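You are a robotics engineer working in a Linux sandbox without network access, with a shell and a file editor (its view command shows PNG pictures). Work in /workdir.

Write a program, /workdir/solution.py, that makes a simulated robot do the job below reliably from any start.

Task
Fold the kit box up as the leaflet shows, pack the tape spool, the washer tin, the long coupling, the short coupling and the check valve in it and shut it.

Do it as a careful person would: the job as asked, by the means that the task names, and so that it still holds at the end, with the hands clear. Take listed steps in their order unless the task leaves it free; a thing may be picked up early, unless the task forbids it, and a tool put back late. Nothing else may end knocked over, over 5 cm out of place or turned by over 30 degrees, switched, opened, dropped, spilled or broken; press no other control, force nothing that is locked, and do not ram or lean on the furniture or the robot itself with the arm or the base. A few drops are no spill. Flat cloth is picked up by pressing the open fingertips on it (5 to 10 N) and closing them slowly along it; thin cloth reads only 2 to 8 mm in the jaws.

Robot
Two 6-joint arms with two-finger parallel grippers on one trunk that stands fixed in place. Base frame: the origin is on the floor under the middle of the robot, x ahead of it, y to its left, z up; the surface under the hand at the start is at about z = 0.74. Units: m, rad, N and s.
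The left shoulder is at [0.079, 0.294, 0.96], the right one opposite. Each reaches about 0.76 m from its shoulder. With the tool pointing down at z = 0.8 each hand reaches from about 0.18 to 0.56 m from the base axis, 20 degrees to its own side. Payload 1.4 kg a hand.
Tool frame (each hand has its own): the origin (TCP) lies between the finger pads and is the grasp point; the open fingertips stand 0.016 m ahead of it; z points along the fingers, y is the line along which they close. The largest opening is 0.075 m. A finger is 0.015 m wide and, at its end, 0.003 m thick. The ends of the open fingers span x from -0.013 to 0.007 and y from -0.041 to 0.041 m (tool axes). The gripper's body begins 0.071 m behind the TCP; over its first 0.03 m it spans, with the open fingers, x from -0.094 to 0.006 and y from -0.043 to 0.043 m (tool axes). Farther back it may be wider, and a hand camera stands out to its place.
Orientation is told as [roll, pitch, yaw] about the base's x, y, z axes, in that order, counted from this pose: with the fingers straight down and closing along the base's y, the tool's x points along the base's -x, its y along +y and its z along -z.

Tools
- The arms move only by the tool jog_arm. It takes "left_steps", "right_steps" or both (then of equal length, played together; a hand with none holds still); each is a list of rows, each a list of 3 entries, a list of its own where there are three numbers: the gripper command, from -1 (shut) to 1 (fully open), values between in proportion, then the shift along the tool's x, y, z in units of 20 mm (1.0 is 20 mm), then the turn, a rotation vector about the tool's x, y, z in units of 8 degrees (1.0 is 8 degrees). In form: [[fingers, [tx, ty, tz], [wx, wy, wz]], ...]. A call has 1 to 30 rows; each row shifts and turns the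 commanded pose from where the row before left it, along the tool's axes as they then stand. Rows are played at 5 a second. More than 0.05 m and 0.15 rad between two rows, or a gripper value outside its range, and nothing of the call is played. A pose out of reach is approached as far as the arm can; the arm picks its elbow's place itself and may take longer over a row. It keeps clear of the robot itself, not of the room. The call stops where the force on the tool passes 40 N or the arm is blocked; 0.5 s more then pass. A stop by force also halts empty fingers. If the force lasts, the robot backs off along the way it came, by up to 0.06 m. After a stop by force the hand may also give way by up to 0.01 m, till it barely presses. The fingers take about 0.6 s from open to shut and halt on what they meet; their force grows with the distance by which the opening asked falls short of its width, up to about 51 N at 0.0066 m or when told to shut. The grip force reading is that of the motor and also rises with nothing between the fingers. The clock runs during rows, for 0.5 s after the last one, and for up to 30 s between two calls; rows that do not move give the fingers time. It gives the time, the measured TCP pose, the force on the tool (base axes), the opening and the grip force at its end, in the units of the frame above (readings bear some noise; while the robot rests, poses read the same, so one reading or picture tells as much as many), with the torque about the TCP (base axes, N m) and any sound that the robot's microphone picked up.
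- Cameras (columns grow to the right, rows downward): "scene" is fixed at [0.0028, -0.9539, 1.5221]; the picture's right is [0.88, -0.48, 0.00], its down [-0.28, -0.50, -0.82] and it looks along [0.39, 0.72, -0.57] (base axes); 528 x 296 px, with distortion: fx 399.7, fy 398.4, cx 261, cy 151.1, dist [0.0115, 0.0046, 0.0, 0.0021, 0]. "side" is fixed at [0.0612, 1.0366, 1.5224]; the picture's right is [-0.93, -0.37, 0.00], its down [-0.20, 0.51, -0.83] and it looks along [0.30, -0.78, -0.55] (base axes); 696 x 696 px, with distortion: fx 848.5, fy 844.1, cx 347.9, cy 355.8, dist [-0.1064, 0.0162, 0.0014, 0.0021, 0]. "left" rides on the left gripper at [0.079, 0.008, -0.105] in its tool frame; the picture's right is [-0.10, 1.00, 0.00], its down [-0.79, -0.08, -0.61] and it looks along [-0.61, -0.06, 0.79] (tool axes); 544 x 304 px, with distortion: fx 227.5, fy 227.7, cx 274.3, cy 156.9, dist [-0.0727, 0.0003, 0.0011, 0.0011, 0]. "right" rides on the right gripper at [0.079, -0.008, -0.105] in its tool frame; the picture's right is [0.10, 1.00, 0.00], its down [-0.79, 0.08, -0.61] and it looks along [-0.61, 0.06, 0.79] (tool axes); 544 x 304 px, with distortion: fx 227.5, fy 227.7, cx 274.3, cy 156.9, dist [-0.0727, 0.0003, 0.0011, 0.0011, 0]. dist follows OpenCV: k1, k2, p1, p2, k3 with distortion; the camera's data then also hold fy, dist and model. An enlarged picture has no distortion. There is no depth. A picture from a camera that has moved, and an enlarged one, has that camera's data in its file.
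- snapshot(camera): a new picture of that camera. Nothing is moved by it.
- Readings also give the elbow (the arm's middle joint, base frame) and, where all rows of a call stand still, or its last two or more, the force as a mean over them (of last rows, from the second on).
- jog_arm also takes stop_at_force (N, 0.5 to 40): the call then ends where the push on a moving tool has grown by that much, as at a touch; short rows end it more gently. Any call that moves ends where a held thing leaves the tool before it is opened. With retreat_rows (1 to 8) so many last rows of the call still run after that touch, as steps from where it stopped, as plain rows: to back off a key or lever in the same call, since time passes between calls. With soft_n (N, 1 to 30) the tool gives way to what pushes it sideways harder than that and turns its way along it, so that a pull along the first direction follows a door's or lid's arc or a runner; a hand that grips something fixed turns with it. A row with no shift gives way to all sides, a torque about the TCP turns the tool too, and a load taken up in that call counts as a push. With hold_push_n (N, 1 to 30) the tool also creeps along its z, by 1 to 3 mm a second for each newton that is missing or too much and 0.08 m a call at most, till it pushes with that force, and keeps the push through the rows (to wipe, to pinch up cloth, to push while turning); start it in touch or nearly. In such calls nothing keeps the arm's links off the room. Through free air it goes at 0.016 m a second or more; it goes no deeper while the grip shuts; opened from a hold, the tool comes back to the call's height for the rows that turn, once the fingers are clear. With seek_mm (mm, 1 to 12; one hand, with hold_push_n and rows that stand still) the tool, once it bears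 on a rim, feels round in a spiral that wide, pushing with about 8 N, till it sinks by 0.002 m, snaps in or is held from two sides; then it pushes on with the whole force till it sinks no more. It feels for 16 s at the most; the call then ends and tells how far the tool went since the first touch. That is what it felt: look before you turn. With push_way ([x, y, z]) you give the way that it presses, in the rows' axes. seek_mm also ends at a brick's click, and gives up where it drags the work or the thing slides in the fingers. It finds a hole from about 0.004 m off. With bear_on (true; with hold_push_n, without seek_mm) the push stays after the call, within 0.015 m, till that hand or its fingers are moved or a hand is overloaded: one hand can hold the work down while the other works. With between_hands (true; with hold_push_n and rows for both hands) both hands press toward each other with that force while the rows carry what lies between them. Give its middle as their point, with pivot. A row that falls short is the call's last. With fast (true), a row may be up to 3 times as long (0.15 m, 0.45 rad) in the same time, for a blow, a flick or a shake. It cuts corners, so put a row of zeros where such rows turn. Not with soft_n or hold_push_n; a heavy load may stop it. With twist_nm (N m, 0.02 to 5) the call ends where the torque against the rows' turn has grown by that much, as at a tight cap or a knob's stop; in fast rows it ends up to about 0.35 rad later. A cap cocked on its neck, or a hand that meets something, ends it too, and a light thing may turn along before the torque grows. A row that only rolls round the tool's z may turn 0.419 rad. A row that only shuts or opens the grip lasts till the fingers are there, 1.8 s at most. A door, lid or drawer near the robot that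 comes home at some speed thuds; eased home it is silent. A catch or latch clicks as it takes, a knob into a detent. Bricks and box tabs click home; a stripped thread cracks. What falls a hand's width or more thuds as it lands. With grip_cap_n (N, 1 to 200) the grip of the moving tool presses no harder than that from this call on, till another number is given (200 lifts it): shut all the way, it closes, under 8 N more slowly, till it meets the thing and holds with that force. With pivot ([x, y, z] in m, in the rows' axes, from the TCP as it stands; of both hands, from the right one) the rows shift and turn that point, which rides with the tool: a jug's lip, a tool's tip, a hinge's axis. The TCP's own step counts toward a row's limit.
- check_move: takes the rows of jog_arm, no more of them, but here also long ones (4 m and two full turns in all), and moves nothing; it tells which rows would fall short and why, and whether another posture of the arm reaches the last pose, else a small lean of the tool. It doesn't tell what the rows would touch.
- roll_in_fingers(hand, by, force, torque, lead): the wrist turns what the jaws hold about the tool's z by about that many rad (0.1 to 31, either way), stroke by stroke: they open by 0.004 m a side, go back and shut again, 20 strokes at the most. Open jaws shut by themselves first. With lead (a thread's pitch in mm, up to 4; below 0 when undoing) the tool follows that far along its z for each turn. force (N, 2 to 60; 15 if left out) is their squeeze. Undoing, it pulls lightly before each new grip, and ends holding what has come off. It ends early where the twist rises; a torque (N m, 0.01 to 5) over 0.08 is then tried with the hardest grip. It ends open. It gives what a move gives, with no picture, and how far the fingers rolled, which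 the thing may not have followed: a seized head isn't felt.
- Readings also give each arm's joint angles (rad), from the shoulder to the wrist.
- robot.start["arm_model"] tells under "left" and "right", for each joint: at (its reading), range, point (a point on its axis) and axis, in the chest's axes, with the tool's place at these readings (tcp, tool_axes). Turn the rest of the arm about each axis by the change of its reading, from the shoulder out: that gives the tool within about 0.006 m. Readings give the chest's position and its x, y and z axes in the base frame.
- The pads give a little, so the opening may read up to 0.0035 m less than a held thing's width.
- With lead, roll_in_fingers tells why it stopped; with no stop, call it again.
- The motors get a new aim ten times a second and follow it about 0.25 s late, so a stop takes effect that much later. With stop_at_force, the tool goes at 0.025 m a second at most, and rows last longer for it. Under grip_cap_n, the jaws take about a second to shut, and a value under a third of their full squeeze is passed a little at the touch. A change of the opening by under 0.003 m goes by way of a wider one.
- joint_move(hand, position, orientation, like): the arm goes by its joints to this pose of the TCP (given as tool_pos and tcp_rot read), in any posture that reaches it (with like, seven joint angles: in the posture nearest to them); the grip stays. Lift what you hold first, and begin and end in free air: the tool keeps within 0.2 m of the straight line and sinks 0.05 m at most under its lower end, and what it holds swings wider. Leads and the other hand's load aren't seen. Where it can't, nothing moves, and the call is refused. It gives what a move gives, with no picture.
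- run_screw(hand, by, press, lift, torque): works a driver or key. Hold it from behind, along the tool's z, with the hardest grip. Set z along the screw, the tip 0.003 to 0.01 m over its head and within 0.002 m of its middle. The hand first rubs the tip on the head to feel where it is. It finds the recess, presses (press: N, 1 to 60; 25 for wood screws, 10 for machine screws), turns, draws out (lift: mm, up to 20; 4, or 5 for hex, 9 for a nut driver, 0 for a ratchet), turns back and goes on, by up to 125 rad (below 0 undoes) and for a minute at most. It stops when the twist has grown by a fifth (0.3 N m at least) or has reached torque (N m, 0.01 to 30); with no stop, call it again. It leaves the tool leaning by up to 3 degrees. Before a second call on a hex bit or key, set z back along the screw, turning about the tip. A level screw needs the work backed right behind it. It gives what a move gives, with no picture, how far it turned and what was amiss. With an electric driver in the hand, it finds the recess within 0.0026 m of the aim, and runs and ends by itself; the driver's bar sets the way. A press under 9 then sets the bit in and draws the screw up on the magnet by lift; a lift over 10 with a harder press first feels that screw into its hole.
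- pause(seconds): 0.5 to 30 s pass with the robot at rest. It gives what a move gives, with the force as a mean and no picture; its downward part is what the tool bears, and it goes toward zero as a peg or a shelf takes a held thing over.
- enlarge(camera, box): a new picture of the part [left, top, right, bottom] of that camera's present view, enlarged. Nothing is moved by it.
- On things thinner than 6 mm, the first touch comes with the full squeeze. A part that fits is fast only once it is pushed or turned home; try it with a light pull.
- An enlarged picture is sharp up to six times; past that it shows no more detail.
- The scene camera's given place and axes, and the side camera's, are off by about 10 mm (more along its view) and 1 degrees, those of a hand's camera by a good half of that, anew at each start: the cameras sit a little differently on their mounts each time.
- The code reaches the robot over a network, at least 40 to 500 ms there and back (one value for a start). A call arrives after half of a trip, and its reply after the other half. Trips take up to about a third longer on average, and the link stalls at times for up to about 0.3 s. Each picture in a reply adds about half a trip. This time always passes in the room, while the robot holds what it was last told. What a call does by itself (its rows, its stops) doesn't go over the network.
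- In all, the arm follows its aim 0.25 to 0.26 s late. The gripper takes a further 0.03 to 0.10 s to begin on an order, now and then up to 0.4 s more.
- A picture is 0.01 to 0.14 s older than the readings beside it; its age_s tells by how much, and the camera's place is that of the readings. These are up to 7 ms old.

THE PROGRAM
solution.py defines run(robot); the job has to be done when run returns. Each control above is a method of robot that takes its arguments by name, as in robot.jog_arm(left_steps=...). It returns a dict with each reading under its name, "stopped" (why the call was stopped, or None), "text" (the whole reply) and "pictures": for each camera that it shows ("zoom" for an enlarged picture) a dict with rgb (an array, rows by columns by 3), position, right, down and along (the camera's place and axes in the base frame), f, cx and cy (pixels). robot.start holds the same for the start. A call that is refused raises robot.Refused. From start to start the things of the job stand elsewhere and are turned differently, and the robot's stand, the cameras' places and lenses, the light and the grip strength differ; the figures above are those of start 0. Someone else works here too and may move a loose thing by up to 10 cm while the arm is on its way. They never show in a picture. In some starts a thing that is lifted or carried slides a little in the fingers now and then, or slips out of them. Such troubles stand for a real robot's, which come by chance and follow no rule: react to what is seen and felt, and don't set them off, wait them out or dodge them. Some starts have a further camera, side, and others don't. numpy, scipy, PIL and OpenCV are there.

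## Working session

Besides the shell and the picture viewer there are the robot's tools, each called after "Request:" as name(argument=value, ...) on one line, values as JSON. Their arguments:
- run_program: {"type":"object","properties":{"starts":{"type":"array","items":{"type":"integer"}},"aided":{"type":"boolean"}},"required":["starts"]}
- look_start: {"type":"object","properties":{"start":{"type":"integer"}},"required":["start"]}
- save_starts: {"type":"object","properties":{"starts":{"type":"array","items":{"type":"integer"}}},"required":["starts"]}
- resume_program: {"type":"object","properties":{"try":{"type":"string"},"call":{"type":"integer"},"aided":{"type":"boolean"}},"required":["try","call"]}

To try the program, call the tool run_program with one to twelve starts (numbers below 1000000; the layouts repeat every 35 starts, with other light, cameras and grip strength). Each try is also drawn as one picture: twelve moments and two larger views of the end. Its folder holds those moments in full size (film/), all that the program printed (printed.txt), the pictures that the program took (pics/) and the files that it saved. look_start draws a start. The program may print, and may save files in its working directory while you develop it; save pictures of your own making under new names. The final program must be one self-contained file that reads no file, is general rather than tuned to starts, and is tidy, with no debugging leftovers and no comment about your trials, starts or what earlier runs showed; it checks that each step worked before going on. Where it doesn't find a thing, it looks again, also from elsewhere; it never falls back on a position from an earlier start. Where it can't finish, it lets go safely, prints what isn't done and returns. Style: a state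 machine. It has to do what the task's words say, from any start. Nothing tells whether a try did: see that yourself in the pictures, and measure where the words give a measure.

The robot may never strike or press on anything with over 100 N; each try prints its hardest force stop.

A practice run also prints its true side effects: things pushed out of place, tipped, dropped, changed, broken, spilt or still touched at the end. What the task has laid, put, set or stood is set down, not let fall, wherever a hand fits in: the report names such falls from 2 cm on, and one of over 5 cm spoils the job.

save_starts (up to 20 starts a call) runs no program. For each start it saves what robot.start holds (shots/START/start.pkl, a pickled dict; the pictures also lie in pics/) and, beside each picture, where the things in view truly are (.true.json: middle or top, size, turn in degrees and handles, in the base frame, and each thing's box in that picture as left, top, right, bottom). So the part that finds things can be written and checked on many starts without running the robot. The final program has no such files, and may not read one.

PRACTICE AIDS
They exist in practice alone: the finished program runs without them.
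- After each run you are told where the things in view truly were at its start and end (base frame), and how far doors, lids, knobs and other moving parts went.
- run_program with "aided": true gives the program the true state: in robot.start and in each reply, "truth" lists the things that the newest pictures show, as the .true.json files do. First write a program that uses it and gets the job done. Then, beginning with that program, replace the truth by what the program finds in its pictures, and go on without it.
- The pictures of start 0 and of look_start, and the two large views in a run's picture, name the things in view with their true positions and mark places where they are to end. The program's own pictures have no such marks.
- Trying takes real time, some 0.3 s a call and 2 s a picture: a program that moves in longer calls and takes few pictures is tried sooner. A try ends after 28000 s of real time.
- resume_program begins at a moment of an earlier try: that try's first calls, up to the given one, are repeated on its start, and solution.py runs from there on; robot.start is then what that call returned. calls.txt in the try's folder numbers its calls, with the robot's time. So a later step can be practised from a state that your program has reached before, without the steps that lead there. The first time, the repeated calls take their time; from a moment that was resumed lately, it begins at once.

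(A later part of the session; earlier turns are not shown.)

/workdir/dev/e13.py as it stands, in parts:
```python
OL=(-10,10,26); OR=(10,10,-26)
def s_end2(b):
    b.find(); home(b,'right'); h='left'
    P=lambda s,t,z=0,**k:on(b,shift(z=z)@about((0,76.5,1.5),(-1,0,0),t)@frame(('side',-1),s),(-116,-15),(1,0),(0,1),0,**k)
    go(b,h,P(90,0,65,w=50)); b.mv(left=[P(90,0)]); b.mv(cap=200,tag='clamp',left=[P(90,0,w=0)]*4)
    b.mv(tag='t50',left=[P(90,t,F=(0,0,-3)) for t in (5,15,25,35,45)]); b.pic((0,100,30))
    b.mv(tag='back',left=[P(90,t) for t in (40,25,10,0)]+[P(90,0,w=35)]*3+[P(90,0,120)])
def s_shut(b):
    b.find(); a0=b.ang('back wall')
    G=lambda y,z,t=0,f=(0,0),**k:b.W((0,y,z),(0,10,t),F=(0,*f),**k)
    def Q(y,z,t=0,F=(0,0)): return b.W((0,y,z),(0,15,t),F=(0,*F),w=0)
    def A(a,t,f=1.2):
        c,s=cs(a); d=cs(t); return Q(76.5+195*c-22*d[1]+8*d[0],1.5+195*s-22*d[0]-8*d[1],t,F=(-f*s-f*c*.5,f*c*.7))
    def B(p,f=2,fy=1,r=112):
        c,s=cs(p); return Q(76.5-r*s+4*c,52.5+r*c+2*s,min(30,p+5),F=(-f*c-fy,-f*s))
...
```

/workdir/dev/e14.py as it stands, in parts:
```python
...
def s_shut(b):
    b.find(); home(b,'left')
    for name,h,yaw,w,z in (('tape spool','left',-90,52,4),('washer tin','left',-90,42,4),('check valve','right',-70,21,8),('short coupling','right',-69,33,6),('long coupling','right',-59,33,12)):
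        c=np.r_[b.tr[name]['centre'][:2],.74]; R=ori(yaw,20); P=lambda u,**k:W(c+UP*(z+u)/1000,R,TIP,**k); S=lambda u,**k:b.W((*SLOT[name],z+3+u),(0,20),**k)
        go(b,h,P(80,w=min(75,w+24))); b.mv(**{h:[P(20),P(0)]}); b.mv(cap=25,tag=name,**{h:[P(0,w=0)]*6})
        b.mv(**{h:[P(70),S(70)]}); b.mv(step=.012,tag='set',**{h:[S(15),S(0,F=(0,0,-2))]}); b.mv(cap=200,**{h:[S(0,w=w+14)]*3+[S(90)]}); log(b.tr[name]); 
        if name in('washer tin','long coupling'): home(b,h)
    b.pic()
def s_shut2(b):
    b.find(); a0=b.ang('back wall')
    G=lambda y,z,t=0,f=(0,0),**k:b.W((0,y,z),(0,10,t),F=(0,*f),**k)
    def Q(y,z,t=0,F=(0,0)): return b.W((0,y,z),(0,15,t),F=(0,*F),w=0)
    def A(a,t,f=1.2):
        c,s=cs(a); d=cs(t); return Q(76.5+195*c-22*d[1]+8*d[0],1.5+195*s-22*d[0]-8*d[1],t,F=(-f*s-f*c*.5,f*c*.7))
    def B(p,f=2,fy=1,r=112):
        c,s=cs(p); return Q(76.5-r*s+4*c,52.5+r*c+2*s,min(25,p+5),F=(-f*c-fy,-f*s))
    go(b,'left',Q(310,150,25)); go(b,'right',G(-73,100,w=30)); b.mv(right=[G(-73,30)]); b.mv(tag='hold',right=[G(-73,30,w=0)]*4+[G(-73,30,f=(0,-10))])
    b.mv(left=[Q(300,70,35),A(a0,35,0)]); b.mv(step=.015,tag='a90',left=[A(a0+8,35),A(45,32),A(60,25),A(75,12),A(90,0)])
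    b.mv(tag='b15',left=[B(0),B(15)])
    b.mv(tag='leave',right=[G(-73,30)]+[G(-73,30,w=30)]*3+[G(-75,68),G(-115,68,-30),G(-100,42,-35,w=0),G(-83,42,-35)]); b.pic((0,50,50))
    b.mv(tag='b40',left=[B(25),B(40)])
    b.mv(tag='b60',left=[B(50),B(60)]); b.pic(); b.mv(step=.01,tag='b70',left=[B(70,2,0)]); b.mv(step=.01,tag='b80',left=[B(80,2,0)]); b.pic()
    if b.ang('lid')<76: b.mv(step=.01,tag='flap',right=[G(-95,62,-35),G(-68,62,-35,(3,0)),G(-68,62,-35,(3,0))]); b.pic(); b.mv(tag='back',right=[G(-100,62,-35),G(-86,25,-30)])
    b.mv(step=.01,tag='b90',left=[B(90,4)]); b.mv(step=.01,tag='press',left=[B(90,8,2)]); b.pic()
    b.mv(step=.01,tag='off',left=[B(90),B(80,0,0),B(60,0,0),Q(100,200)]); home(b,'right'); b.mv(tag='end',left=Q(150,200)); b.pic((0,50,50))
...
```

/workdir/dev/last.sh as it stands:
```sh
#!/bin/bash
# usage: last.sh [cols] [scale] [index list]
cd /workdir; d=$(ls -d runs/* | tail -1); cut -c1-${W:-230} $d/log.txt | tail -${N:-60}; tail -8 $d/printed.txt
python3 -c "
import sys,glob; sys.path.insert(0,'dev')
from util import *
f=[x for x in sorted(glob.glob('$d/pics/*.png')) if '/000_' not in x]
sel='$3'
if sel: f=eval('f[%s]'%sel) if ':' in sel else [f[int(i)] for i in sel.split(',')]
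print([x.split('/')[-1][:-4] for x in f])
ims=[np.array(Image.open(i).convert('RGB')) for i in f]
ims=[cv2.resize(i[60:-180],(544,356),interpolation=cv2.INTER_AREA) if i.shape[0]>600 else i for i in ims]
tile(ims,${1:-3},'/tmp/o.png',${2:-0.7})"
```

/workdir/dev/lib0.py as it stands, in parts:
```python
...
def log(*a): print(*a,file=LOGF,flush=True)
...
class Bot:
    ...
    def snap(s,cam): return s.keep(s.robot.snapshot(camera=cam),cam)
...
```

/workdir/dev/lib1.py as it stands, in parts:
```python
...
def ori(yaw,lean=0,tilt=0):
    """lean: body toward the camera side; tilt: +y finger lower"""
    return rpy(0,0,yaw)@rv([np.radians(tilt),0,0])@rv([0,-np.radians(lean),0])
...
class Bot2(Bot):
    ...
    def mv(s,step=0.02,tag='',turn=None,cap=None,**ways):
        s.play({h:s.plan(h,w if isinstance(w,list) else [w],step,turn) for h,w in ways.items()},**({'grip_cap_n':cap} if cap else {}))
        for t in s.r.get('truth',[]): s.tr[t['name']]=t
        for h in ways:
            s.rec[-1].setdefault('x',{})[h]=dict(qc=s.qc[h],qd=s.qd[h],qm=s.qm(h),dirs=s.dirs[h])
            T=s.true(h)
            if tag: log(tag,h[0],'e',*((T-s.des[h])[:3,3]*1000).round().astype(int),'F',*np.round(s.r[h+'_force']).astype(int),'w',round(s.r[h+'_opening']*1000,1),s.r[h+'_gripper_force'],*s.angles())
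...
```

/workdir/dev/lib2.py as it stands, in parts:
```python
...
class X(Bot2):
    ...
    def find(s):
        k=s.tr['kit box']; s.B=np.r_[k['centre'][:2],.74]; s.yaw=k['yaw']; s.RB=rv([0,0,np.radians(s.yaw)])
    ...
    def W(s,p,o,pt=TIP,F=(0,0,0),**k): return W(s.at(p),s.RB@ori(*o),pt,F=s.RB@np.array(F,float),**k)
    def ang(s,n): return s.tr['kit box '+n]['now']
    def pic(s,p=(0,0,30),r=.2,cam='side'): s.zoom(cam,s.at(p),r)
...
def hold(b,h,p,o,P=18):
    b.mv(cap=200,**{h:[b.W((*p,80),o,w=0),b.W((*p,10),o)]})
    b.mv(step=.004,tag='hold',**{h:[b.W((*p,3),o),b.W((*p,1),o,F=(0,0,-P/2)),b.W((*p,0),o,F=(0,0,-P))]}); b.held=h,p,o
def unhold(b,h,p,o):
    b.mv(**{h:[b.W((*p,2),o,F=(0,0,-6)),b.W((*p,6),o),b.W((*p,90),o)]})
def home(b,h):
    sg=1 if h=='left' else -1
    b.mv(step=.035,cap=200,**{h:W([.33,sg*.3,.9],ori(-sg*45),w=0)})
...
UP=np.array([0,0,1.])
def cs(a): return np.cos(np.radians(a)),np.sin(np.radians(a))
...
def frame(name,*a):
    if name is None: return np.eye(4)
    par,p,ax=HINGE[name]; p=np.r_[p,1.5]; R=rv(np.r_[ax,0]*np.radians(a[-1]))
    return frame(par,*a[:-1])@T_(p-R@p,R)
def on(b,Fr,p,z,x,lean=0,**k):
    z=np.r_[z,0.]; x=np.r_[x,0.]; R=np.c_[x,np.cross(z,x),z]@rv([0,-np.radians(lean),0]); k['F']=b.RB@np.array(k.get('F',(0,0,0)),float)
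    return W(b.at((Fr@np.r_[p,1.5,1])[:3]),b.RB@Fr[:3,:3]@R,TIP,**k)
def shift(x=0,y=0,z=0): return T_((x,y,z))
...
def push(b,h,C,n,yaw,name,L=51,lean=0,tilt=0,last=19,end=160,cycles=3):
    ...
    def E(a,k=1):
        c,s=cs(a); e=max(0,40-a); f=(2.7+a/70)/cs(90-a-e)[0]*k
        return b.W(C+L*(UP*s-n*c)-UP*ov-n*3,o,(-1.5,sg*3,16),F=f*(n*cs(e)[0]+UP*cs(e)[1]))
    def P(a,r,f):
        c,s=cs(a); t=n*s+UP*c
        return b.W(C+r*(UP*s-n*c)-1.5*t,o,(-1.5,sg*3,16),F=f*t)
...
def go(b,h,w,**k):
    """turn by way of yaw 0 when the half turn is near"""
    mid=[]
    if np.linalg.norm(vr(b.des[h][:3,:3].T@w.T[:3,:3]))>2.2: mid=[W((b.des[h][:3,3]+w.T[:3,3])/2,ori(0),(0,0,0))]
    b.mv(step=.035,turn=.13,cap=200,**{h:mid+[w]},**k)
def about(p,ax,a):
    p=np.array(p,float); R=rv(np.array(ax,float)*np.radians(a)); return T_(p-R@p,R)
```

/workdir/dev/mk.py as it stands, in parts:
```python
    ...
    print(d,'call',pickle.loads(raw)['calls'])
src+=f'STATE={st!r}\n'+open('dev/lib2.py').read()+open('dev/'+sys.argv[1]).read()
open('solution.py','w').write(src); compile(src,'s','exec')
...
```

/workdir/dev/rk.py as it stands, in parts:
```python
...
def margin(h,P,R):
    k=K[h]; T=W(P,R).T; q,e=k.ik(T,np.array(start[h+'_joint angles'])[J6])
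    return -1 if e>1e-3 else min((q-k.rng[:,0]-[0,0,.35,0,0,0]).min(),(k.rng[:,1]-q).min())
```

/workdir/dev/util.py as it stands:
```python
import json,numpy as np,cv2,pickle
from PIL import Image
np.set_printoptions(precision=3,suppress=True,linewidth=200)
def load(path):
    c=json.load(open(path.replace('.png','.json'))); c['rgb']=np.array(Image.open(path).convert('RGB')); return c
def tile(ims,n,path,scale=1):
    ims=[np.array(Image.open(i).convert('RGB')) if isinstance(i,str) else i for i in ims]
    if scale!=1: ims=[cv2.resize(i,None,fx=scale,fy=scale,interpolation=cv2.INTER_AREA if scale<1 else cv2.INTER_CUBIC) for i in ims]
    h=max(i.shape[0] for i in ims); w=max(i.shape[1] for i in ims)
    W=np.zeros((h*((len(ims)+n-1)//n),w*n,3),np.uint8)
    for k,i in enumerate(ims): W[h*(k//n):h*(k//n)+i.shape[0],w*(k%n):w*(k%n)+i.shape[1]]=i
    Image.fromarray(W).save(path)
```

```bash
cd /workdir; W=250 bash dev/last.sh 4 0.7
```

```text
== shut
tape spool l e -2 6 -1 F 0 -1 2 w 49.0 22.8 lfe=89.6 iw=94.6 wt=84.5 fw=89.5 ls=89.7 rfe=89.6 lf=94.2 rs=90.2 lbe=82.8 bw=14.0 llw=93.9 rbe=81.3 rlw=95.3 [0.407, -0.042, 0.741, 0.0, 0]
set l e -5 5 0 F -1 0 9 w 49.0 22.7 rs=88.9 lbe=77.8 bw=12.4 [0.418, -0.062, 0.741, -6.0, 0]
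{'name': 'tape spool', 'centre': [0.36, -0.015, 0.751], 'size': [0.052, 0.049, 0.017], 'yaw': 179.0, 'tilt': 0, 'foot_top_z': [0.743, 0.76]}
washer tin l e -6 3 0 F 1 -1 2 w 19.5 22.6 l=-1.3 [0.414, -0.057, 0.741, -9.0, 0]
set l e -4 6 5 F -2 0 10 w 19.5 22.4 lf=82.0 bw=10.9 llw=90.7 l=-0.3 [0.43, -0.245, 0.77, -18.0, 14]
{'name': 'washer tin', 'centre': [0.439, -0.019, 0.769], 'size': [0.042, 0.042, 0.02], 'yaw': -8.0, 'tilt': 85, 'foot_top_z': [0.742, 0.797]}
check valve r e -3 1 6 F 0 0 5 w 18.6 23.7 lf=77.2 bw=9.4 l=-1.7 [0.437, -0.254, 0.75, -14.0, 6]
set r e -7 -2 3 F -1 -2 4 w 18.6 23.0 bw=7.7 [0.452, 0.004, 0.742, -8.0, 1]
{'name': 'check valve', 'centre': [0.357, -0.083, 0.752], 'size': [0.021, 0.021, 0.024], 'yaw': -101.0, 'tilt': 0, 'foot_top_z': [0.74, 0.764]}
short coupling r e -1 1 7 F 0 1 5 w 29.1 20.5 l=-2.9 [0.453, 0.015, 0.745, -8.0, 2]
set r e -2 0 43 F -6 -4 24 w 31.7 27.7 fw=90.6 [0.453, 0.014, 0.741, -8.0, 0]
{'name': 'short coupling', 'centre': [0.542, -0.086, 0.755], 'size': [0.03, 0.035, 0.029], 'yaw': -6.0, 'tilt': 90, 'foot_top_z': [0.733, 0.777]}
long coupling r e 0 0 7 F -1 0 3 w 20.2 23.1 iw=91.6 wt=87.5 fw=89.4 [0.463, 0.029, 0.742, -6.0, 0]
set r e -7 -2 3 F -1 0 7 w 20.2 22.8  
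{'name': 'long coupling', 'centre': [0.399, -0.07, 0.761], 'size': [0.03, 0.035, 0.043], 'yaw': -174.0, 'tilt': 0, 'foot_top_z': [0.74, 0.783]}
== shut2
hold r e -2 0 0 F 7 2 14 w 9.0 59.5 iw=92.6 [0.462, 0.038, 0.741, -6.0, 0]
a90 l e -2 -7 0 F -8 4 -2 w 0.0 45.6 lbe=83.2 rbe=81.7 [0.462, 0.037, 0.741, -6.0, 0]
b15 l e -4 -12 -2 F 8 -3 0 w 0.0 45.2  
leave r e 3 0 6 F -5 -2 2 w 0.0 44.9 wt=87.0 bw=11.7 [0.464, 0.036, 0.743, -5.0, 1]
b40 l e -7 -7 -6 F 0 0 2 w 0.0 45.2  
b60 l e -8 -3 -11 F 1 0 1 w 0.0 45.4  
b70 l e -8 6 -14 F -1 2 2 w 0.0 45.2  
b80 l e -7 8 -13 F 2 0 3 w 0.0 45.7  [0.464, 0.037, 0.743, -5.0, 1]
flap r e 0 13 14 F -6 -3 2 w 0.0 45.3  [0.464, 0.037, 0.741, -5.0, 0]
back r e -2 1 4 F -5 -3 2 w 0.0 45.6  
b90 l e -13 9 -21 F 0 1 1 w 0.0 44.5  
press l e -15 12 -30 F 0 0 2 w 0.0 45.4  
off l e -2 0 -9 F -6 1 -2 w 0.0 45.0 lf=91.3 
end l e -4 2 -3 F 8 -3 2 w 0.0 45.4 l=19.7 
== end3
['316_zoom', '326_zoom', '329_zoom', '332_zoom', '334_zoom', '338_zoom', '342_zoom']
```

View /tmp/o.png

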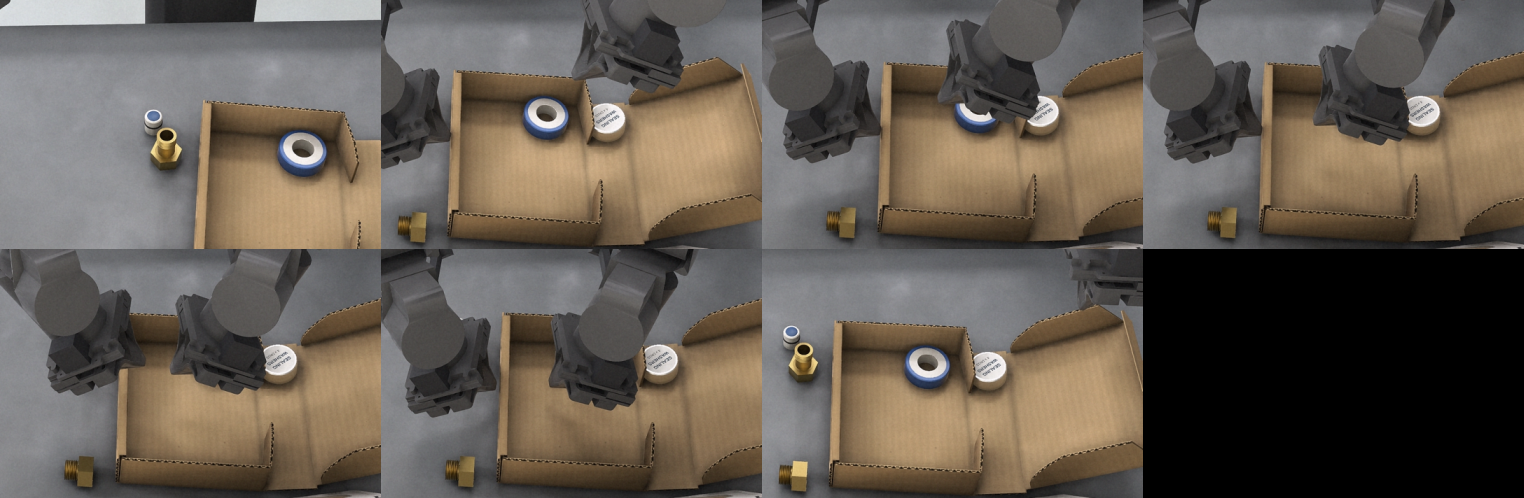

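```bash
cd /workdir; python3 - <<'E'
s=open('dev/e14.py').read()
s=s.replace("go(b,h,P(80,w=min(75,w+24))); b.mv(**{h:[P(20),P(0)]});","Z=120 if h=='left' else 75; go(b,h,P(Z,w=min(75,w+24))); b.mv(**{h:[P(45)]}); b.mv(step=.012,**{h:[P(0)]}); b.snap(h);")
s=s.replace("[P(70),S(70)]","[P(Z),S(Z)]").replace("[S(90)]","[S(Z)]").replace("log(b.tr[name]); ","b.find()")
open('dev/e14.py','w').write(s)
E
python3 dev/mk.py e14.py 44 shut
```

```text
runs/044_start13 call 223
dry rows 586 == shut | BODY right 0.17360148174471593 | BODY right 0.17157909229651358 | BODY right 0.17157909229651358 | BODY right 0.17157909229651358 | == shut2 | == end3
```

Request:
resume_program(try="044_start13", call=223, aided=true)

```text
start 13: the program ran to its end; ended at 748 s after 30 calls; force stops 0; side effects: none; picture: runs/047_start13/film.png
truly, at the start (base frame, m): kit box middle [0.398, -0.116, 0.741], turned 0.0 degrees; tape spool middle [0.275, 0.282, 0.748], turned 92.0 degrees; kit box inside top [0.398, -0.114, 0.743], turned 0.0 degrees; washer tin middle [0.341, 0.249, 0.75], turned -176.0 degrees; long coupling middle [0.299, -0.309, 0.761], turned 121.0 degrees; short coupling middle [0.243, -0.447, 0.754], turned 141.0 degrees; check valve middle [0.304, -0.366, 0.752], turned -172.0 degrees; kit box left front ear middle [0.28, -0.217, 0.741], turned to 0.0 degrees (shut 90.0, open 0.0); kit box inner wall middle [0.397, -0.275, 0.741], turned to 0.0 degrees (shut 90.0, open 0.0); kit box wall top middle [0.397, -0.247, 0.741], turned to 0.0 degrees (shut 90.0, open 0.0); kit box front wall middle [0.397, -0.218, 0.741], turned to 0.0 degrees (shut 90.0, open 0.0); kit box left side middle [0.281, -0.115, 0.741], turned to -0.0 degrees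 (shut 90.0, open 0.0); kit box right front ear middle [0.515, -0.219, 0.741], turned to -0.0 degrees (shut 90.0, open 0.0); kit box lid flap middle [0.4, 0.176, 0.741], turned to 0.0 degrees (shut 90.0, open 0.0); kit box right side middle [0.515, -0.116, 0.742], turned to -0.0 degrees (shut 90.0, open 0.0); kit box left back ear middle [0.282, -0.013, 0.741], turned to 0.0 degrees (shut 90.0, open 0.0)
truly, at the end (base frame, m): kit box middle [0.407, -0.045, 0.741], turned 1.0 degrees; tape spool middle [0.358, -0.022, 0.751], turned -180.0 degrees; kit box inside top [0.407, -0.044, 0.743], turned 1.0 degrees; washer tin middle [0.443, -0.015, 0.753], turned -78.0 degrees; long coupling middle [0.296, -0.312, 0.761], turned 125.0 degrees; short coupling middle [0.243, -0.447, 0.754], turned 141.0 degrees; check valve middle [0.356, -0.087, 0.755], turned -101.0 degrees; kit box lid flap middle [0.403, 0.214, 0.805], turned to 94.2 degrees (shut 90.0, open 0.0); kit box left lid wing middle [0.319, 0.148, 0.789], turned to 93.9 degrees (shut 90.0, open 0.0); kit box lid middle [0.404, 0.151, 0.769], turned to -0.7 degrees (shut 90.0, open 0.0); kit box right lid wing middle [0.49, 0.151, 0.789], turned to 95.3 degrees (shut 90.0, open 0.0); kit box back wall middle [0.406, 0.056, 0.747], turned to 13.4 degrees (shut 90.0, open 0.0); kit box left back ear middle [0.343, 0.03, 0.767], turned to 82.7 degrees (shut 90.0, open 0.0); kit box right back ear middle [0.47, 0.033, 0.768], turned to 81.2 degrees (shut 90.0, open 0.0); kit box front wall middle [0.408, -0.122, 0.767], turned to 89.5 degrees (shut 90.0, open 0.0); kit box wall top middle [0.408, -0.119, 0.793], turned to 84.5 degrees (shut 90.0, open 0.0)
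truly, parts that move: kit box left front ear turns from 90 (shut) to 0 (open) degrees: 0 at the start, 0 to 0 on the way, 0 at the end; kit box inner wall turns from 90 (shut) to 0 (open) degrees: 0 at the start, 0 to 94.6 on the way, 94.6 at the end; kit box wall top turns from 90 (shut) to 0 (open) degrees: 0 at the start, 0 to 84.5 on the way, 84.5 at the end; kit box front wall turns from 90 (shut) to 0 (open) degrees: 0 at the start, 0 to 89.5 on the way, 89.5 at the end; kit box left side turns from 90 (shut) to 0 (open) degrees: -0 at the start, -0 to 89.7 on the way, 89.7 at the end; kit box right front ear turns from 90 (shut) to 0 (open) degrees: -0 at the start, -0 to -0 on the way, -0 at the end; kit box lid flap turns from 90 (shut) to 0 (open) degrees: 0 at the start, 0 to 94.2 on the way, 94.2 at the end; kit box right side turns from 90 (shut) to 0 (open) degrees: -0 at the start, -0 to 88.9 on the way, 88.9 at the end
```

```bash
cd /workdir; W=150 bash dev/last.sh 4 0.7
```

```text
== shut
tape spool l e -4 4 -2 F 1 -1 5 w 49.0 22.9 lfe=89.6 iw=94.6 wt=84.5 fw=89.5 ls=89.7 rfe=89.6 lf=94.2 rs=90.2 lbe=82.8 bw=14.0 llw=93.9 rbe=81.3 rlw=9
set l e -6 6 -1 F 0 0 9 w 49.0 23.5 rs=88.9 
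washer tin l e -3 2 -1 F -2 -1 4 w 41.0 22.7  [0.408, -0.043, 0.741, 0.0, 0]
set l e -7 6 0 F 1 -1 9 w 41.0 22.4  
check valve r e -1 1 5 F -1 0 6 w 18.6 21.9  [0.408, -0.044, 0.741, 0.0, 0]
set r e -8 -3 6 F -1 -1 8 w 18.6 22.0  
   TEXT ["right hand out of reach, approached as far as the arm can: row 4 (row 4: the arm would meet the robot's body; short by 0.003 m and 0.0 rad)"
['284_left', '293_left', '302_right', '311_zoom']
```

View /tmp/o.png

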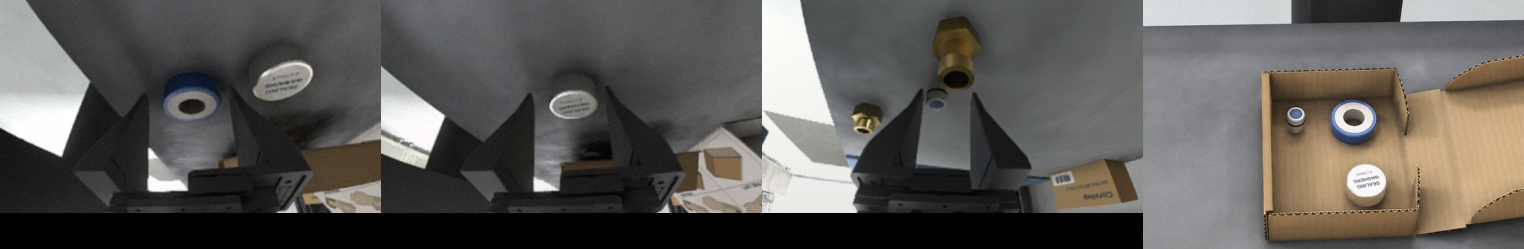

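```bash
cd /workdir; sed -i "s/'right',-69,33,6/'right',-99,33,6/" dev/e14.py; python3 dev/mk.py e14.py 44 shut
```

```text
runs/044_start13 call 223
dry rows 590 == shut | == shut2 | == end3
```

Request:
resume_program(try="044_start13", call=223, aided=true)

```text
start 13: the program ran to its end; ended at 850 s after 69 calls; force stops 0; side effects: none; picture: runs/048_start13/film.png
truly, at the start (base frame, m): kit box middle [0.398, -0.116, 0.741], turned 0.0 degrees; tape spool middle [0.275, 0.282, 0.748], turned 92.0 degrees; kit box inside top [0.398, -0.114, 0.743], turned 0.0 degrees; washer tin middle [0.341, 0.249, 0.75], turned -176.0 degrees; long coupling middle [0.299, -0.309, 0.761], turned 121.0 degrees; short coupling middle [0.243, -0.447, 0.754], turned 141.0 degrees; check valve middle [0.304, -0.366, 0.752], turned -172.0 degrees; kit box left front ear middle [0.28, -0.217, 0.741], turned to 0.0 degrees (shut 90.0, open 0.0); kit box inner wall middle [0.397, -0.275, 0.741], turned to 0.0 degrees (shut 90.0, open 0.0); kit box wall top middle [0.397, -0.247, 0.741], turned to 0.0 degrees (shut 90.0, open 0.0); kit box front wall middle [0.397, -0.218, 0.741], turned to 0.0 degrees (shut 90.0, open 0.0); kit box left side middle [0.281, -0.115, 0.741], turned to -0.0 degrees (shut 90.0, open 0.0); kit box right front ear middle [0.515, -0.219, 0.741], turned to -0.0 degrees (shut 90.0, open 0.0); kit box lid flap middle [0.4, 0.176, 0.741], turned to 0.0 degrees (shut 90.0, open 0.0); kit box right side middle [0.515, -0.116, 0.742], turned to -0.0 degrees (shut 90.0, open 0.0); kit box left back ear middle [0.282, -0.013, 0.741], turned to 0.0 degrees (shut 90.0, open 0.0)
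truly, at the end (base frame, m): kit box middle [0.416, -0.054, 0.741], turned 5.0 degrees; tape spool middle [0.364, -0.034, 0.751], turned -174.0 degrees; kit box inside top [0.416, -0.052, 0.743], turned 5.0 degrees; washer tin middle [0.45, -0.021, 0.753], turned -73.0 degrees; long coupling middle [0.411, -0.084, 0.764], turned -172.0 degrees; short coupling middle [0.254, -0.472, 0.754], turned 177.0 degrees; check valve middle [0.368, -0.098, 0.755], turned -96.0 degrees; kit box lid flap middle [0.411, -0.009, 0.91], turned to 94.2 degrees (shut 90.0, open 0.0); kit box lid middle [0.408, 0.032, 0.85], turned to 55.2 degrees (shut 90.0, open 0.0); kit box left lid wing middle [0.324, 0.005, 0.847], turned to 93.8 degrees (shut 90.0, open 0.0); kit box right lid wing middle [0.494, 0.021, 0.847], turned to 95.2 degrees (shut 90.0, open 0.0); kit box back wall middle [0.407, 0.038, 0.762], turned to 52.3 degrees (shut 90.0, open 0.0); kit box left back ear middle [0.346, 0.015, 0.767], turned to 86.9 degrees (shut 90.0, open 0.0); kit box right back ear middle [0.472, 0.027, 0.767], turned to 86.9 degrees (shut 90.0, open 0.0); kit box wall top middle [0.423, -0.127, 0.793], turned to 84.6 degrees (shut 90.0, open 0.0); kit box front wall middle [0.423, -0.13, 0.767], turned to 89.5 degrees (shut 90.0, open 0.0)
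truly, parts that move: kit box left front ear turns from 90 (shut) to 0 (open) degrees: 0 at the start, 0 to 0 on the way, 0 at the end; kit box inner wall turns from 90 (shut) to 0 (open) degrees: 0 at the start, 0 to 96 on the way, 94.6 at the end; kit box wall top turns from 90 (shut) to 0 (open) degrees: 0 at the start, 0 to 84.7 on the way, 84.6 at the end; kit box front wall turns from 90 (shut) to 0 (open) degrees: 0 at the start, 0 to 90.5 on the way, 89.5 at the end; kit box left side turns from 90 (shut) to 0 (open) degrees: -0 at the start, -0 to 89.7 on the way, 89.5 at the end; kit box right front ear turns from 90 (shut) to 0 (open) degrees: -0 at the start, -0 to 90.2 on the way, 90.1 at the end; kit box lid flap turns from 90 (shut) to 0 (open) degrees: 0 at the start, 0 to 125 on the way, 94.2 at the end; kit box right side turns from 90 (shut) to 0 (open) degrees: -0 at the start, -0 to 89.5 on the way, 89.5 at the end
```

```bash
cd /workdir; W=150 bash dev/last.sh 4 0.7 3:
```

```text
== shut
tape spool l e -4 3 -1 F 1 -1 5 w 49.0 22.9 lfe=89.6 iw=94.6 wt=84.5 fw=89.5 ls=89.7 rfe=89.6 lf=94.2 rs=90.2 lbe=82.8 bw=14.0 llw=93.9 rbe=81.3 rlw=9
set l e -7 6 -1 F 1 0 9 w 49.0 23.1 rs=88.9 
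washer tin l e -3 3 -1 F 1 0 5 w 41.0 22.6  [0.408, -0.043, 0.741, 0.0, 0]
set l e -8 7 -1 F -2 2 7 w 41.0 22.6  
check valve r e -1 0 5 F 0 0 3 w 18.6 22.6  
set r e -8 -4 4 F -2 -2 7 w 18.6 22.1  
short coupling r e -4 0 5 F 0 0 2 w 0.0 45.4  [0.407, -0.044, 0.741, 1.0, 0]
set r e -9 -4 -6 F -1 -1 3 w 0.0 45.2  
long coupling r e -1 -1 4 F 0 0 7 w 20.5 23.0  [0.408, -0.05, 0.741, 1.0, 0]
set r e -7 -3 3 F 1 -1 7 w 20.5 22.5  
== shut2
hold r e -4 -1 3 F 1 0 12 w 9.0 58.7 iw=96.0 [0.407, -0.05, 0.741, 1.0, 0]
a90 l e 3 -5 -1 F -5 6 -2 w 0.0 45.2 ls=88.9 l=12.5 [0.408, -0.05, 0.741, 1.0, 0]
b15 l e -5 -5 -6 F 6 -2 1 w 0.0 45.6 l=17.9 [0.408, -0.05, 0.742, 1.0, 0]
leave r e -1 -5 8 F -1 -3 4 w 0.0 45.3 wt=83.5 fw=90.5 l=14.3 [0.413, -0.06, 0.741, 5.0, 0]
b40 l e -3 -1 -7 F -5 7 0 w 0.0 45.5 l=37.0 
b60 l e -2 -2 -8 F -4 6 2 w 0.0 45.5 bw=90.5 l=60.2 
b70 l e -2 1 -6 F -3 4 2 w 0.0 45.5 l=70.0 
b80 l e -2 5 9 F -3 6 11 w 0.0 45.0 l=71.6 
flap r e 0 -3 -2 F -3 -5 -1 w 0.0 45.7 iw=94.6 wt=84.6 fw=89.5 lf=125.0 l=80.2 [0.415, -0.063, 0.741, 5.0, 0]
back r e -1 3 23 F -5 -6 14 w 0.0 45.6 fw=90.5 lf=95.7 l=83.7 [0.415, -0.054, 0.741, 5.0, 0]
b90 l e -2 5 -6 F 0 2 8 w 0.0 45.1 lf=94.8 l=92.1 
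press l e -2 6 -6 F -2 4 12 w 0.0 45.9  
off l e -3 -1 -6 F 0 -1 -1 w 0.0 45.6 l=55.2 [0.416, -0.054, 0.741, 5.0, 0]
end l e -3 1 -2 F 5 -4 2 w 0.0 45.7 fw=89.5 lbe=86.9 bw=52.3 rbe=86.9 
== end3
['311_right', '320_right', '326_zoom', '336_zoom', '339_zoom', '342_zoom', '344_zoom', '348_zoom', '352_zoom']
```

View /tmp/o.png

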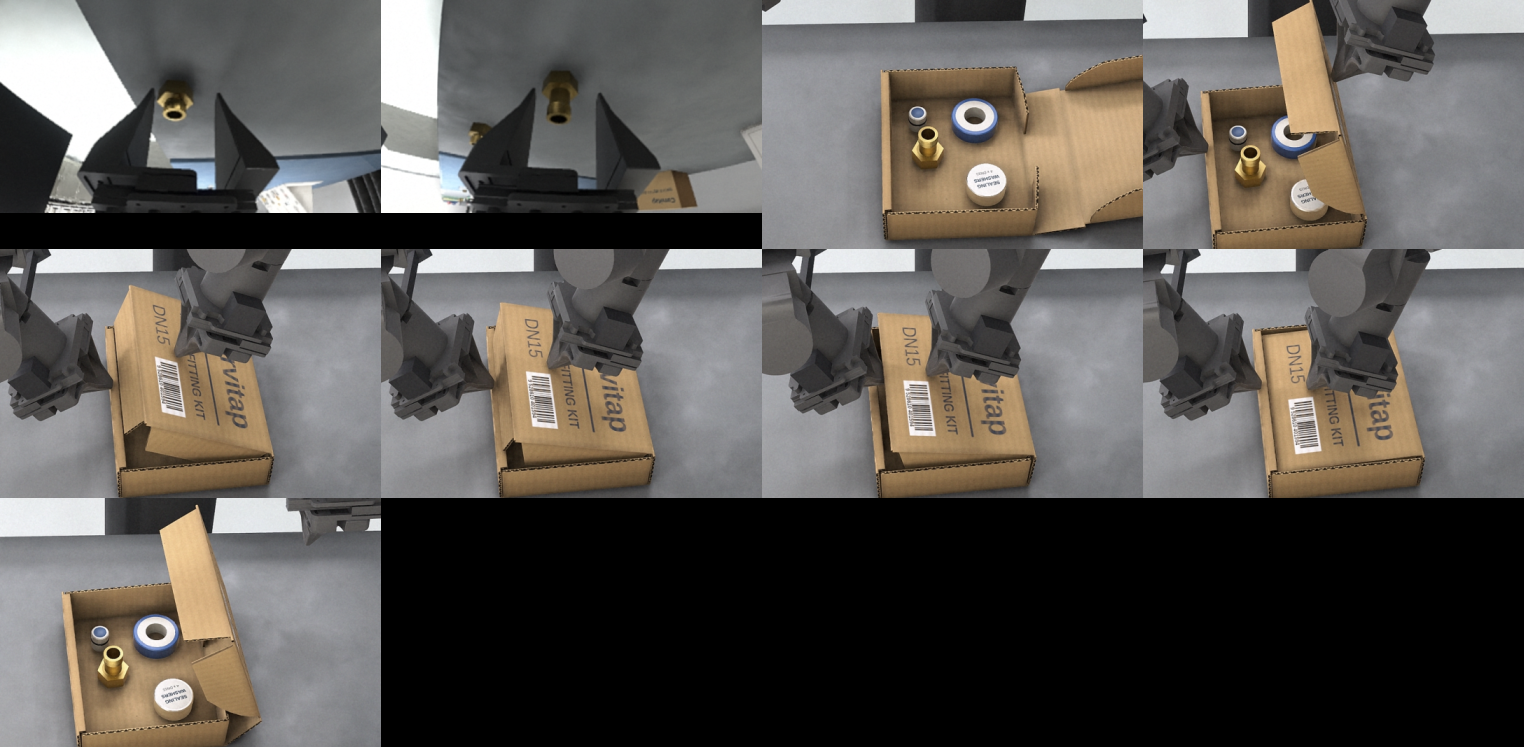

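```bash
cd /workdir
cat dev/rk.py; grep -n "p80\|press\|^up" runs/043_start13/log.txt | cut -c1-110; ls runs/043_start13/*.pkl
```

```text
import os,sys,pickle; os.chdir('/tmp'); sys.path.insert(0,'/workdir/dev')
exec(open('/workdir/dev/lib0.py').read()+open('/workdir/dev/lib1.py').read()); os.chdir('/workdir')
start=pickle.load(open('runs/020_start13/rec.pkl','rb'))['start']; K={h:Kin(start,h) for h in('left','right')}
def margin(h,P,R):
    k=K[h]; T=W(P,R).T; q,e=k.ik(T,np.array(start[h+'_joint angles'])[J6])
    return -1 if e>1e-3 else min((q-k.rng[:,0]-[0,0,.35,0,0,0]).min(),(k.rng[:,1]-q).min())
16:p80 l e -10 0 -2 F -11 -1 2 w 0.0 42.7 llw=57.9 
17:press l e -4 0 -3 F -6 -2 10 w 0.0 42.7 llw=172.0 
18:up l e -1 2 -2 F 0 1 -3 w 0.0 43.3 llw=94.0 
19:p80 l e 0 4 0 F 11 1 -1 w 0.0 42.3 rlw=76.9 [0.401, -0.029, 0.742, 0.0, 0]
20:press l e -12 6 -1 F 3 2 14 w 0.0 42.7 rlw=172.0 
21:up l e 0 1 -2 F 1 -1 -3 w 0.0 42.1 rlw=95.4 
22:p80 l e -2 5 1 F -1 5 -1 w 0.0 42.5 lf=70.4 
23:press l e -5 7 -2 F -1 1 14 w 0.0 43.0 lf=172.0 
24:up l e -2 1 -1 F -1 -1 -3 w 0.0 42.9 lf=94.3 
runs/043_start13/rec.pkl
runs/043_start13/state_end.pkl
runs/043_start13/state_end2.pkl
runs/043_start13/state_lift.pkl
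runs/043_start13/state_wings.pkl
```

```bash
cd /workdir; cat > /tmp/t.py <<'E'
exec(open('/workdir/dev/rk.py').read())
def pt(bw,l,d=95,h=26):
    c=lambda a:np.array([np.cos(np.radians(a)),np.sin(np.radians(a))]); return np.array([76.5,1.5])+51*c(bw)+d*c(bw+l)+h*c(bw+l+90)
S=[(52,8),(80,15),(90,35),(90,55),(90,72)]
print([pt(*s).round() for s in S])
for B in((.385,-.04),(.36,0),(.36,-.04)):
  print(B)
  for nm,h,sx,os_ in (('far L yaw0','left',1,[(0,0,t) for t in(45,45,35,15,10)]),('far L yaw-90','left',1,[(-90,t,16) for t in(45,45,35,15,10)]),('far R yaw0','right',1,[(0,0,t) for t in(-15,-15,-25,-45,-50)]),('far R yaw90','right',1,[(90,t,-16) for t in(15,15,25,45,50)]),
     ('near R','right',-1,[(90,t,16) for t in(5,5,15,35,45)]),('near L','left',-1,[(-90,t,-16) for t in(40,40,30,10,0)])):
    print(' ',nm,[round(float(margin(h,np.r_[B[0]+sx*.091,B[1]+pt(*s)[0]/1000,.74+pt(*s)[1]/1000],ori(*o))),2) for s,o in zip(S,os_)])
E
python3 /tmp/t.py
```

```text
[array([133., 137.]), array([ 51., 144.]), array([  1., 115.]), array([-16.,  86.]), array([-22.,  57.])]
(0.385, -0.04)
  far L yaw0 [0.63, 0.73, 0.52, -1.0, -1.0]
  far L yaw-90 [0.25, 0.34, -1.0, -1.0, -1.0]
  far R yaw0 [-1.0, -1.0, 0.47, 0.78, 0.69]
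  far R yaw90 [-1.0, -1.0, -1.0, 0.49, 0.63]
  near R [0.52, 0.69, 0.93, 0.53, 0.36]
  near L [0.52, 0.7, 0.95, 0.92, 0.74]
(0.36, 0)
  far L yaw0 [0.62, 0.77, 0.74, 0.41, 0.29]
  far L yaw-90 [0.27, 0.42, 0.34, -1.0, -1.0]
  far R yaw0 [-1.0, -1.0, 0.55, 0.81, 0.72]
  far R yaw90 [-1.0, -1.0, -1.0, 0.66, 0.64]
  near R [0.39, 0.62, 1.02, 0.57, 0.38]
  near L [0.41, 0.54, 0.76, 1.01, 0.86]
(0.36, -0.04)
  far L yaw0 [0.71, 0.81, 0.74, -0.02, -1.0]
  far L yaw-90 [0.36, 0.47, 0.28, -1.0, -1.0]
  far R yaw0 [-1.0, 0.16, 0.58, 0.78, 0.69]
  far R yaw90 [-1.0, -1.0, 0.13, 0.6, 0.63]
  near R [0.54, 0.69, 0.87, 0.46, 0.28]
  near L [0.45, 0.64, 0.9, 0.93, 0.75]
```

```bash
cd /workdir; python3 - <<'E'
s=open('dev/lib2.py').read()
s=s.replace("    r=L-12\n","    r=L-12\n    if not cycles: b.mv(step=.008,tag='p90',**{h:[E(92,1.2)]*2}); b.mv(tag='up',**{h:[E(70,.4),E(45,0),E(30,0),b.W(C-n*L+UP*80,o)]})\n")
open('dev/lib2.py','w').write(s)
p=open('dev/e14.py').read().split('def s_shut2')[0].replace('s_shut','s_pack').replace("-99,33,6","-99,33,2").replace("-59,33,12","-59,33,2")
open('dev/e15.py','w').write('''OL=(-10,10,26); OR=(10,10,-26)
def s_wings(b):
    b.find(); H=('right',(0,145),OR); go(b,'left',b.W((0,290,90),(-30,5),w=0)); go(b,'right',b.W((*H[1],100),OR,w=0)); hold(b,*H,P=21)
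    push(b,'left',(-86.9,222),(1,0),-90,'left lid wing',43,lean=22,cycles=0)
    b.mv(left=b.W((0,250,100),(-90,12)))
    push(b,'left',(86.9,222),(-1,0),-90,'right lid wing',43,lean=22,cycles=0)
    push(b,'left',(0,270.5),(0,-1),0,'lid flap',43,lean=10,last=12,end=175,cycles=1); unhold(b,*H); b.pic((0,150,30))
def s_tilt2(b):
    b.find(); home(b,'right'); h='left'; d=(np.array([.356,0,.74])-b.B)@b.RB*1000
    P=lambda s,t,z=0,u=0,**k:on(b,shift(d[0]*u,d[1]*u,z)@about((0,76.5,1.5),(-1,0,0),t)@frame(('side',-1),s),(-116,-15),(1,0),(0,1),0,**k)
    go(b,h,P(90,0,65,w=50)); b.mv(left=[P(90,0)]); b.mv(cap=200,tag='clamp',left=[P(90,0,w=0)]*4)
    b.mv(tag='t50',left=[P(90,t,F=(0,0,-3)) for t in (5,15,25,35,45)]); b.fake=(.36,0)
    b.mv(tag='back',left=[P(90,t,0,1-t/40) for t in (40,25,10,0)]+[P(90,0,0,1,w=35)]*3+[P(90,0,120,1)])
'''+p+'''def s_raise(b):
    b.find(); a0=b.ang('back wall')
    G=lambda y,z,t=0,f=(0,0),**k:b.W((0,y,z),(0,10,t),F=(0,*f),**k)
    def Q(y,z,t=0,F=(0,0)): return b.W((0,y,z),(0,15,t),F=(0,*F),w=0)
    def A(a,t,f=1.2):
        c,s=cs(a); d=cs(t); return Q(76.5+195*c-22*d[1]+8*d[0],1.5+195*s-22*d[0]-8*d[1],t,F=(-f*s-f*c*.5,f*c*.7))
    def B(p,f=2,fy=1,r=112):
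        c,s=cs(p); return Q(76.5-r*s+4*c,52.5+r*c+2*s,min(25,p+5),F=(-f*c-fy,-f*s))
    go(b,'left',Q(310,150,25)); go(b,'right',G(-73,100,w=30)); b.mv(right=[G(-73,30)]); b.mv(tag='hold',right=[G(-73,30,w=0)]*4+[G(-73,30,f=(0,-10))])
    b.mv(left=[Q(300,70,35),A(a0,35,0)]); b.mv(step=.015,tag='a90',left=[A(a0+8,35),A(45,32),A(60,25),A(75,12),A(90,0)])
    b.mv(tag='b15',left=[B(0),B(18)]); b.mv(tag='off',left=[B(0),A(70,10,0),A(45,20,0),Q(230,230,20)])
    b.mv(tag='leave',right=[G(-73,30)]+[G(-73,30,w=30)]*3+[G(-73,100)]); b.pic((0,50,50))
def s_paddle(b):
    b.find(); a,l=b.ang('back wall'),b.ang('lid'); a=max(a,50); l=min(l,10); c=lambda a:np.array(cs(a))
    def S(a,l,t,f=0,o=0,up=0):
        p=[76.5,1.5+up]+51*c(a)+103*c(a+l)+31*c(a+l+90)
        return b.W((87+o,*p),(0,-3,50-t),(6,0,16),F=(-f,0,0),w=0),b.W((-87-o,*p),(90,t,16),(3,-3,16),F=(f,0,0),w=0)
    def both(L,**k): b.mv(left=[x[0] for x in L],right=[x[1] for x in L],**k)
    L,R=S(a,l,0,0,55,70); go(b,'left',L); go(b,'right',b.W((-142,-20,150),(90,0,16),w=0)); both([S(a,l,0,0,55)])
    both([S(a,l,0,f,o) for f,o in((0,35),(0,25),(1,18),(2.5,12),(4,6),(5.5,0),(6,0))],tag='pinch'); b.pic((0,50,50))
    both([S(*x,6) for x in((55,10,2),(58,13,4),(61,16,6),(63,20,8),(65,24,10),(67,28,12),(69,32,14),(71,36,16),(72,42,18))],tag='p24'); b.pic((0,50,50))
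    both([S(*x,7.5) for x in((73,46,21),(74,50,24),(75,54,27),(76,58,30),(77,62,33),(78,66,36))],tag='p54'); b.pic()
    both([S(*x,5) for x in((79,70,38),(80,74,40),(81,78,40),(82,82,40))],tag='p72'); b.pic()
    both([S(82,80,40,2),S(82,80,40,0,10),S(82,80,40,0,25,10),S(82,80,30,0,25,90)],tag='free'); b.pic()
def s_close(b):
    b.find(); G=lambda y,z,t=0,f=(0,0),**k:b.W((0,y,z),(0,10,t),F=(0,*f),**k)
    def Q(y,z,t=0,F=(0,0)): return b.W((0,y,z),(0,15,t),F=(0,*F),w=0)
    def B(p,f=3,fy=0,r=100):
        c,s=cs(p); return Q(76.5-r*s+4*c,52.5+r*c+2*s,25,F=(-fy,-f))
    b.mv(right=[G(-130,140,-35),G(-110,40,-35),G(-83,35,-35)]); b.mv(left=[Q(20,170,25)])
    b.mv(step=.01,tag='b80',left=[Q(0,130,25),Q(-10,70,25,(0,-3))]); b.pic()
    b.mv(step=.01,tag='b90',left=[B(90,5)]); b.mv(step=.01,tag='press',left=[B(90,8,4)]); b.pic()
    b.mv(step=.01,tag='off',left=[B(90),Q(-20,80,25),Q(100,200)]); home(b,'right'); b.mv(tag='end',left=Q(150,200)); b.pic((0,50,50))
def s_end3(b): pass
''')
E
python3 dev/mk.py e15.py 43 wings
```

```text
runs/043_start13 call 194
dry rows 813 == wings | == tilt2 | == pack | BODY left 0.16880687282311085 | BODY right 0.17186103827920277 | BODY right 0.16480687282311085 | BODY right 0.17186103827920277 | == raise | == paddle | UNREACHABLE left [0.5088 0.1459 0.9653] 0.1645120029385127 [0.0572 1.3199 0.0349 1.5359 0.6971 0.0268]
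```

```bash
cd /workdir; sed -i 's/(0,-3,50-t)/(0,-3+max(0,o-25)*.3+up*.25,50-t)/; s/R=ori(yaw,20);/le=5 if SLOT[name][0]<-20 else 20; R=ori(yaw,le);/; s/z+3+u),(0,20)/z+3+u),(0,le)/' dev/e15.py; python3 dev/mk.py e15.py 43 wings
```

```text
runs/043_start13 call 194
dry rows 880 == wings | == tilt2 | == pack | == raise | == paddle | UNREACHABLE left [ 0.4638 -0.0212  0.8098] 0.009864031534004402 [0.5702 1.3621 0.3349 1.3903 1.3957 0.57  ]
```

```bash
cd /workdir; sed -i 's/up\*.25,50-t)/up*.25,52-.7*t)/' dev/e15.py; python3 dev/mk.py e15.py 43 wings
```

```text
runs/043_start13 call 194
dry rows 990 == wings | == tilt2 | == pack | == raise | == paddle | == close | == end3
```

Request:
resume_program(try="043_start13", call=194, aided=true)

```text
start 13: the program ran to its end; ended at 825 s after 86 calls; force stops 1, the hardest at 40 N; side effects: none; picture: runs/049_start13/film.png
truly, at the start (base frame, m): kit box middle [0.398, -0.116, 0.741], turned 0.0 degrees; tape spool middle [0.275, 0.282, 0.748], turned 92.0 degrees; kit box inside top [0.398, -0.114, 0.743], turned 0.0 degrees; washer tin middle [0.341, 0.249, 0.75], turned -176.0 degrees; long coupling middle [0.299, -0.309, 0.761], turned 121.0 degrees; short coupling middle [0.243, -0.447, 0.754], turned 141.0 degrees; check valve middle [0.304, -0.366, 0.752], turned -172.0 degrees; kit box left front ear middle [0.28, -0.217, 0.741], turned to 0.0 degrees (shut 90.0, open 0.0); kit box inner wall middle [0.397, -0.275, 0.741], turned to 0.0 degrees (shut 90.0, open 0.0); kit box wall top middle [0.397, -0.247, 0.741], turned to 0.0 degrees (shut 90.0, open 0.0); kit box front wall middle [0.397, -0.218, 0.741], turned to 0.0 degrees (shut 90.0, open 0.0); kit box left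 side middle [0.281, -0.115, 0.741], turned to -0.0 degrees (shut 90.0, open 0.0); kit box right front ear middle [0.515, -0.219, 0.741], turned to -0.0 degrees (shut 90.0, open 0.0); kit box lid flap middle [0.4, 0.176, 0.741], turned to 0.0 degrees (shut 90.0, open 0.0); kit box right side middle [0.515, -0.116, 0.742], turned to -0.0 degrees (shut 90.0, open 0.0); kit box left back ear middle [0.282, -0.013, 0.741], turned to 0.0 degrees (shut 90.0, open 0.0)
truly, at the end (base frame, m): kit box middle [0.364, -0.038, 0.741], turned -6.0 degrees; tape spool middle [0.315, -0.008, 0.751], turned 175.0 degrees; kit box inside top [0.364, -0.037, 0.743], turned -6.0 degrees; washer tin middle [0.399, -0.016, 0.753], turned -87.0 degrees; long coupling middle [0.352, -0.071, 0.764], turned 179.0 degrees; short coupling middle [0.403, -0.075, 0.757], turned -124.0 degrees; check valve middle [0.307, -0.075, 0.755], turned -108.0 degrees; kit box right lid wing middle [0.486, 0.115, 0.83], turned to 14.4 degrees (shut 90.0, open 0.0); kit box left lid wing middle [0.276, 0.135, 0.831], turned to 20.1 degrees (shut 90.0, open 0.0); kit box left back ear middle [0.309, 0.043, 0.767], turned to 84.8 degrees (shut 90.0, open 0.0); kit box lid flap middle [0.385, 0.17, 0.896], turned to 62.4 degrees (shut 90.0, open 0.0); kit box lid middle [0.381, 0.127, 0.824], turned to 8.7 degrees (shut 90.0, open 0.0); kit box right back ear middle [0.435, 0.03, 0.767], turned to 84.7 degrees (shut 90.0, open 0.0); kit box left side middle [0.273, -0.029, 0.767], turned to 89.0 degrees (shut 90.0, open 0.0); leaflet middle [0.679, -0.001, 0.873], turned -84.0 degrees; kit box right side middle [0.456, -0.048, 0.767], turned to 89.0 degrees (shut 90.0, open 0.0)
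truly, parts that move: kit box left front ear turns from 90 (shut) to 0 (open) degrees: 0 at the start, 0 to 89.6 on the way, 89.6 at the end; kit box inner wall turns from 90 (shut) to 0 (open) degrees: 0 at the start, 0 to 98.9 on the way, 95.1 at the end; kit box wall top turns from 90 (shut) to 0 (open) degrees: 0 at the start, 0 to 85 on the way, 84 at the end; kit box front wall turns from 90 (shut) to 0 (open) degrees: 0 at the start, 0 to 90 on the way, 89.5 at the end; kit box left side turns from 90 (shut) to 0 (open) degrees: -0 at the start, -0 to 89.8 on the way, 89 at the end; kit box right front ear turns from 90 (shut) to 0 (open) degrees: -0 at the start, -0 to 89.6 on the way, 89.6 at the end; kit box lid flap turns from 90 (shut) to 0 (open) degrees: 0 at the start, 0 to 111 on the way, 62.4 at the end; kit box right side turns from 90 (shut) to 0 (open) degrees: -0 at the start, -0 to 90.2 on the way, 89 at the end
```

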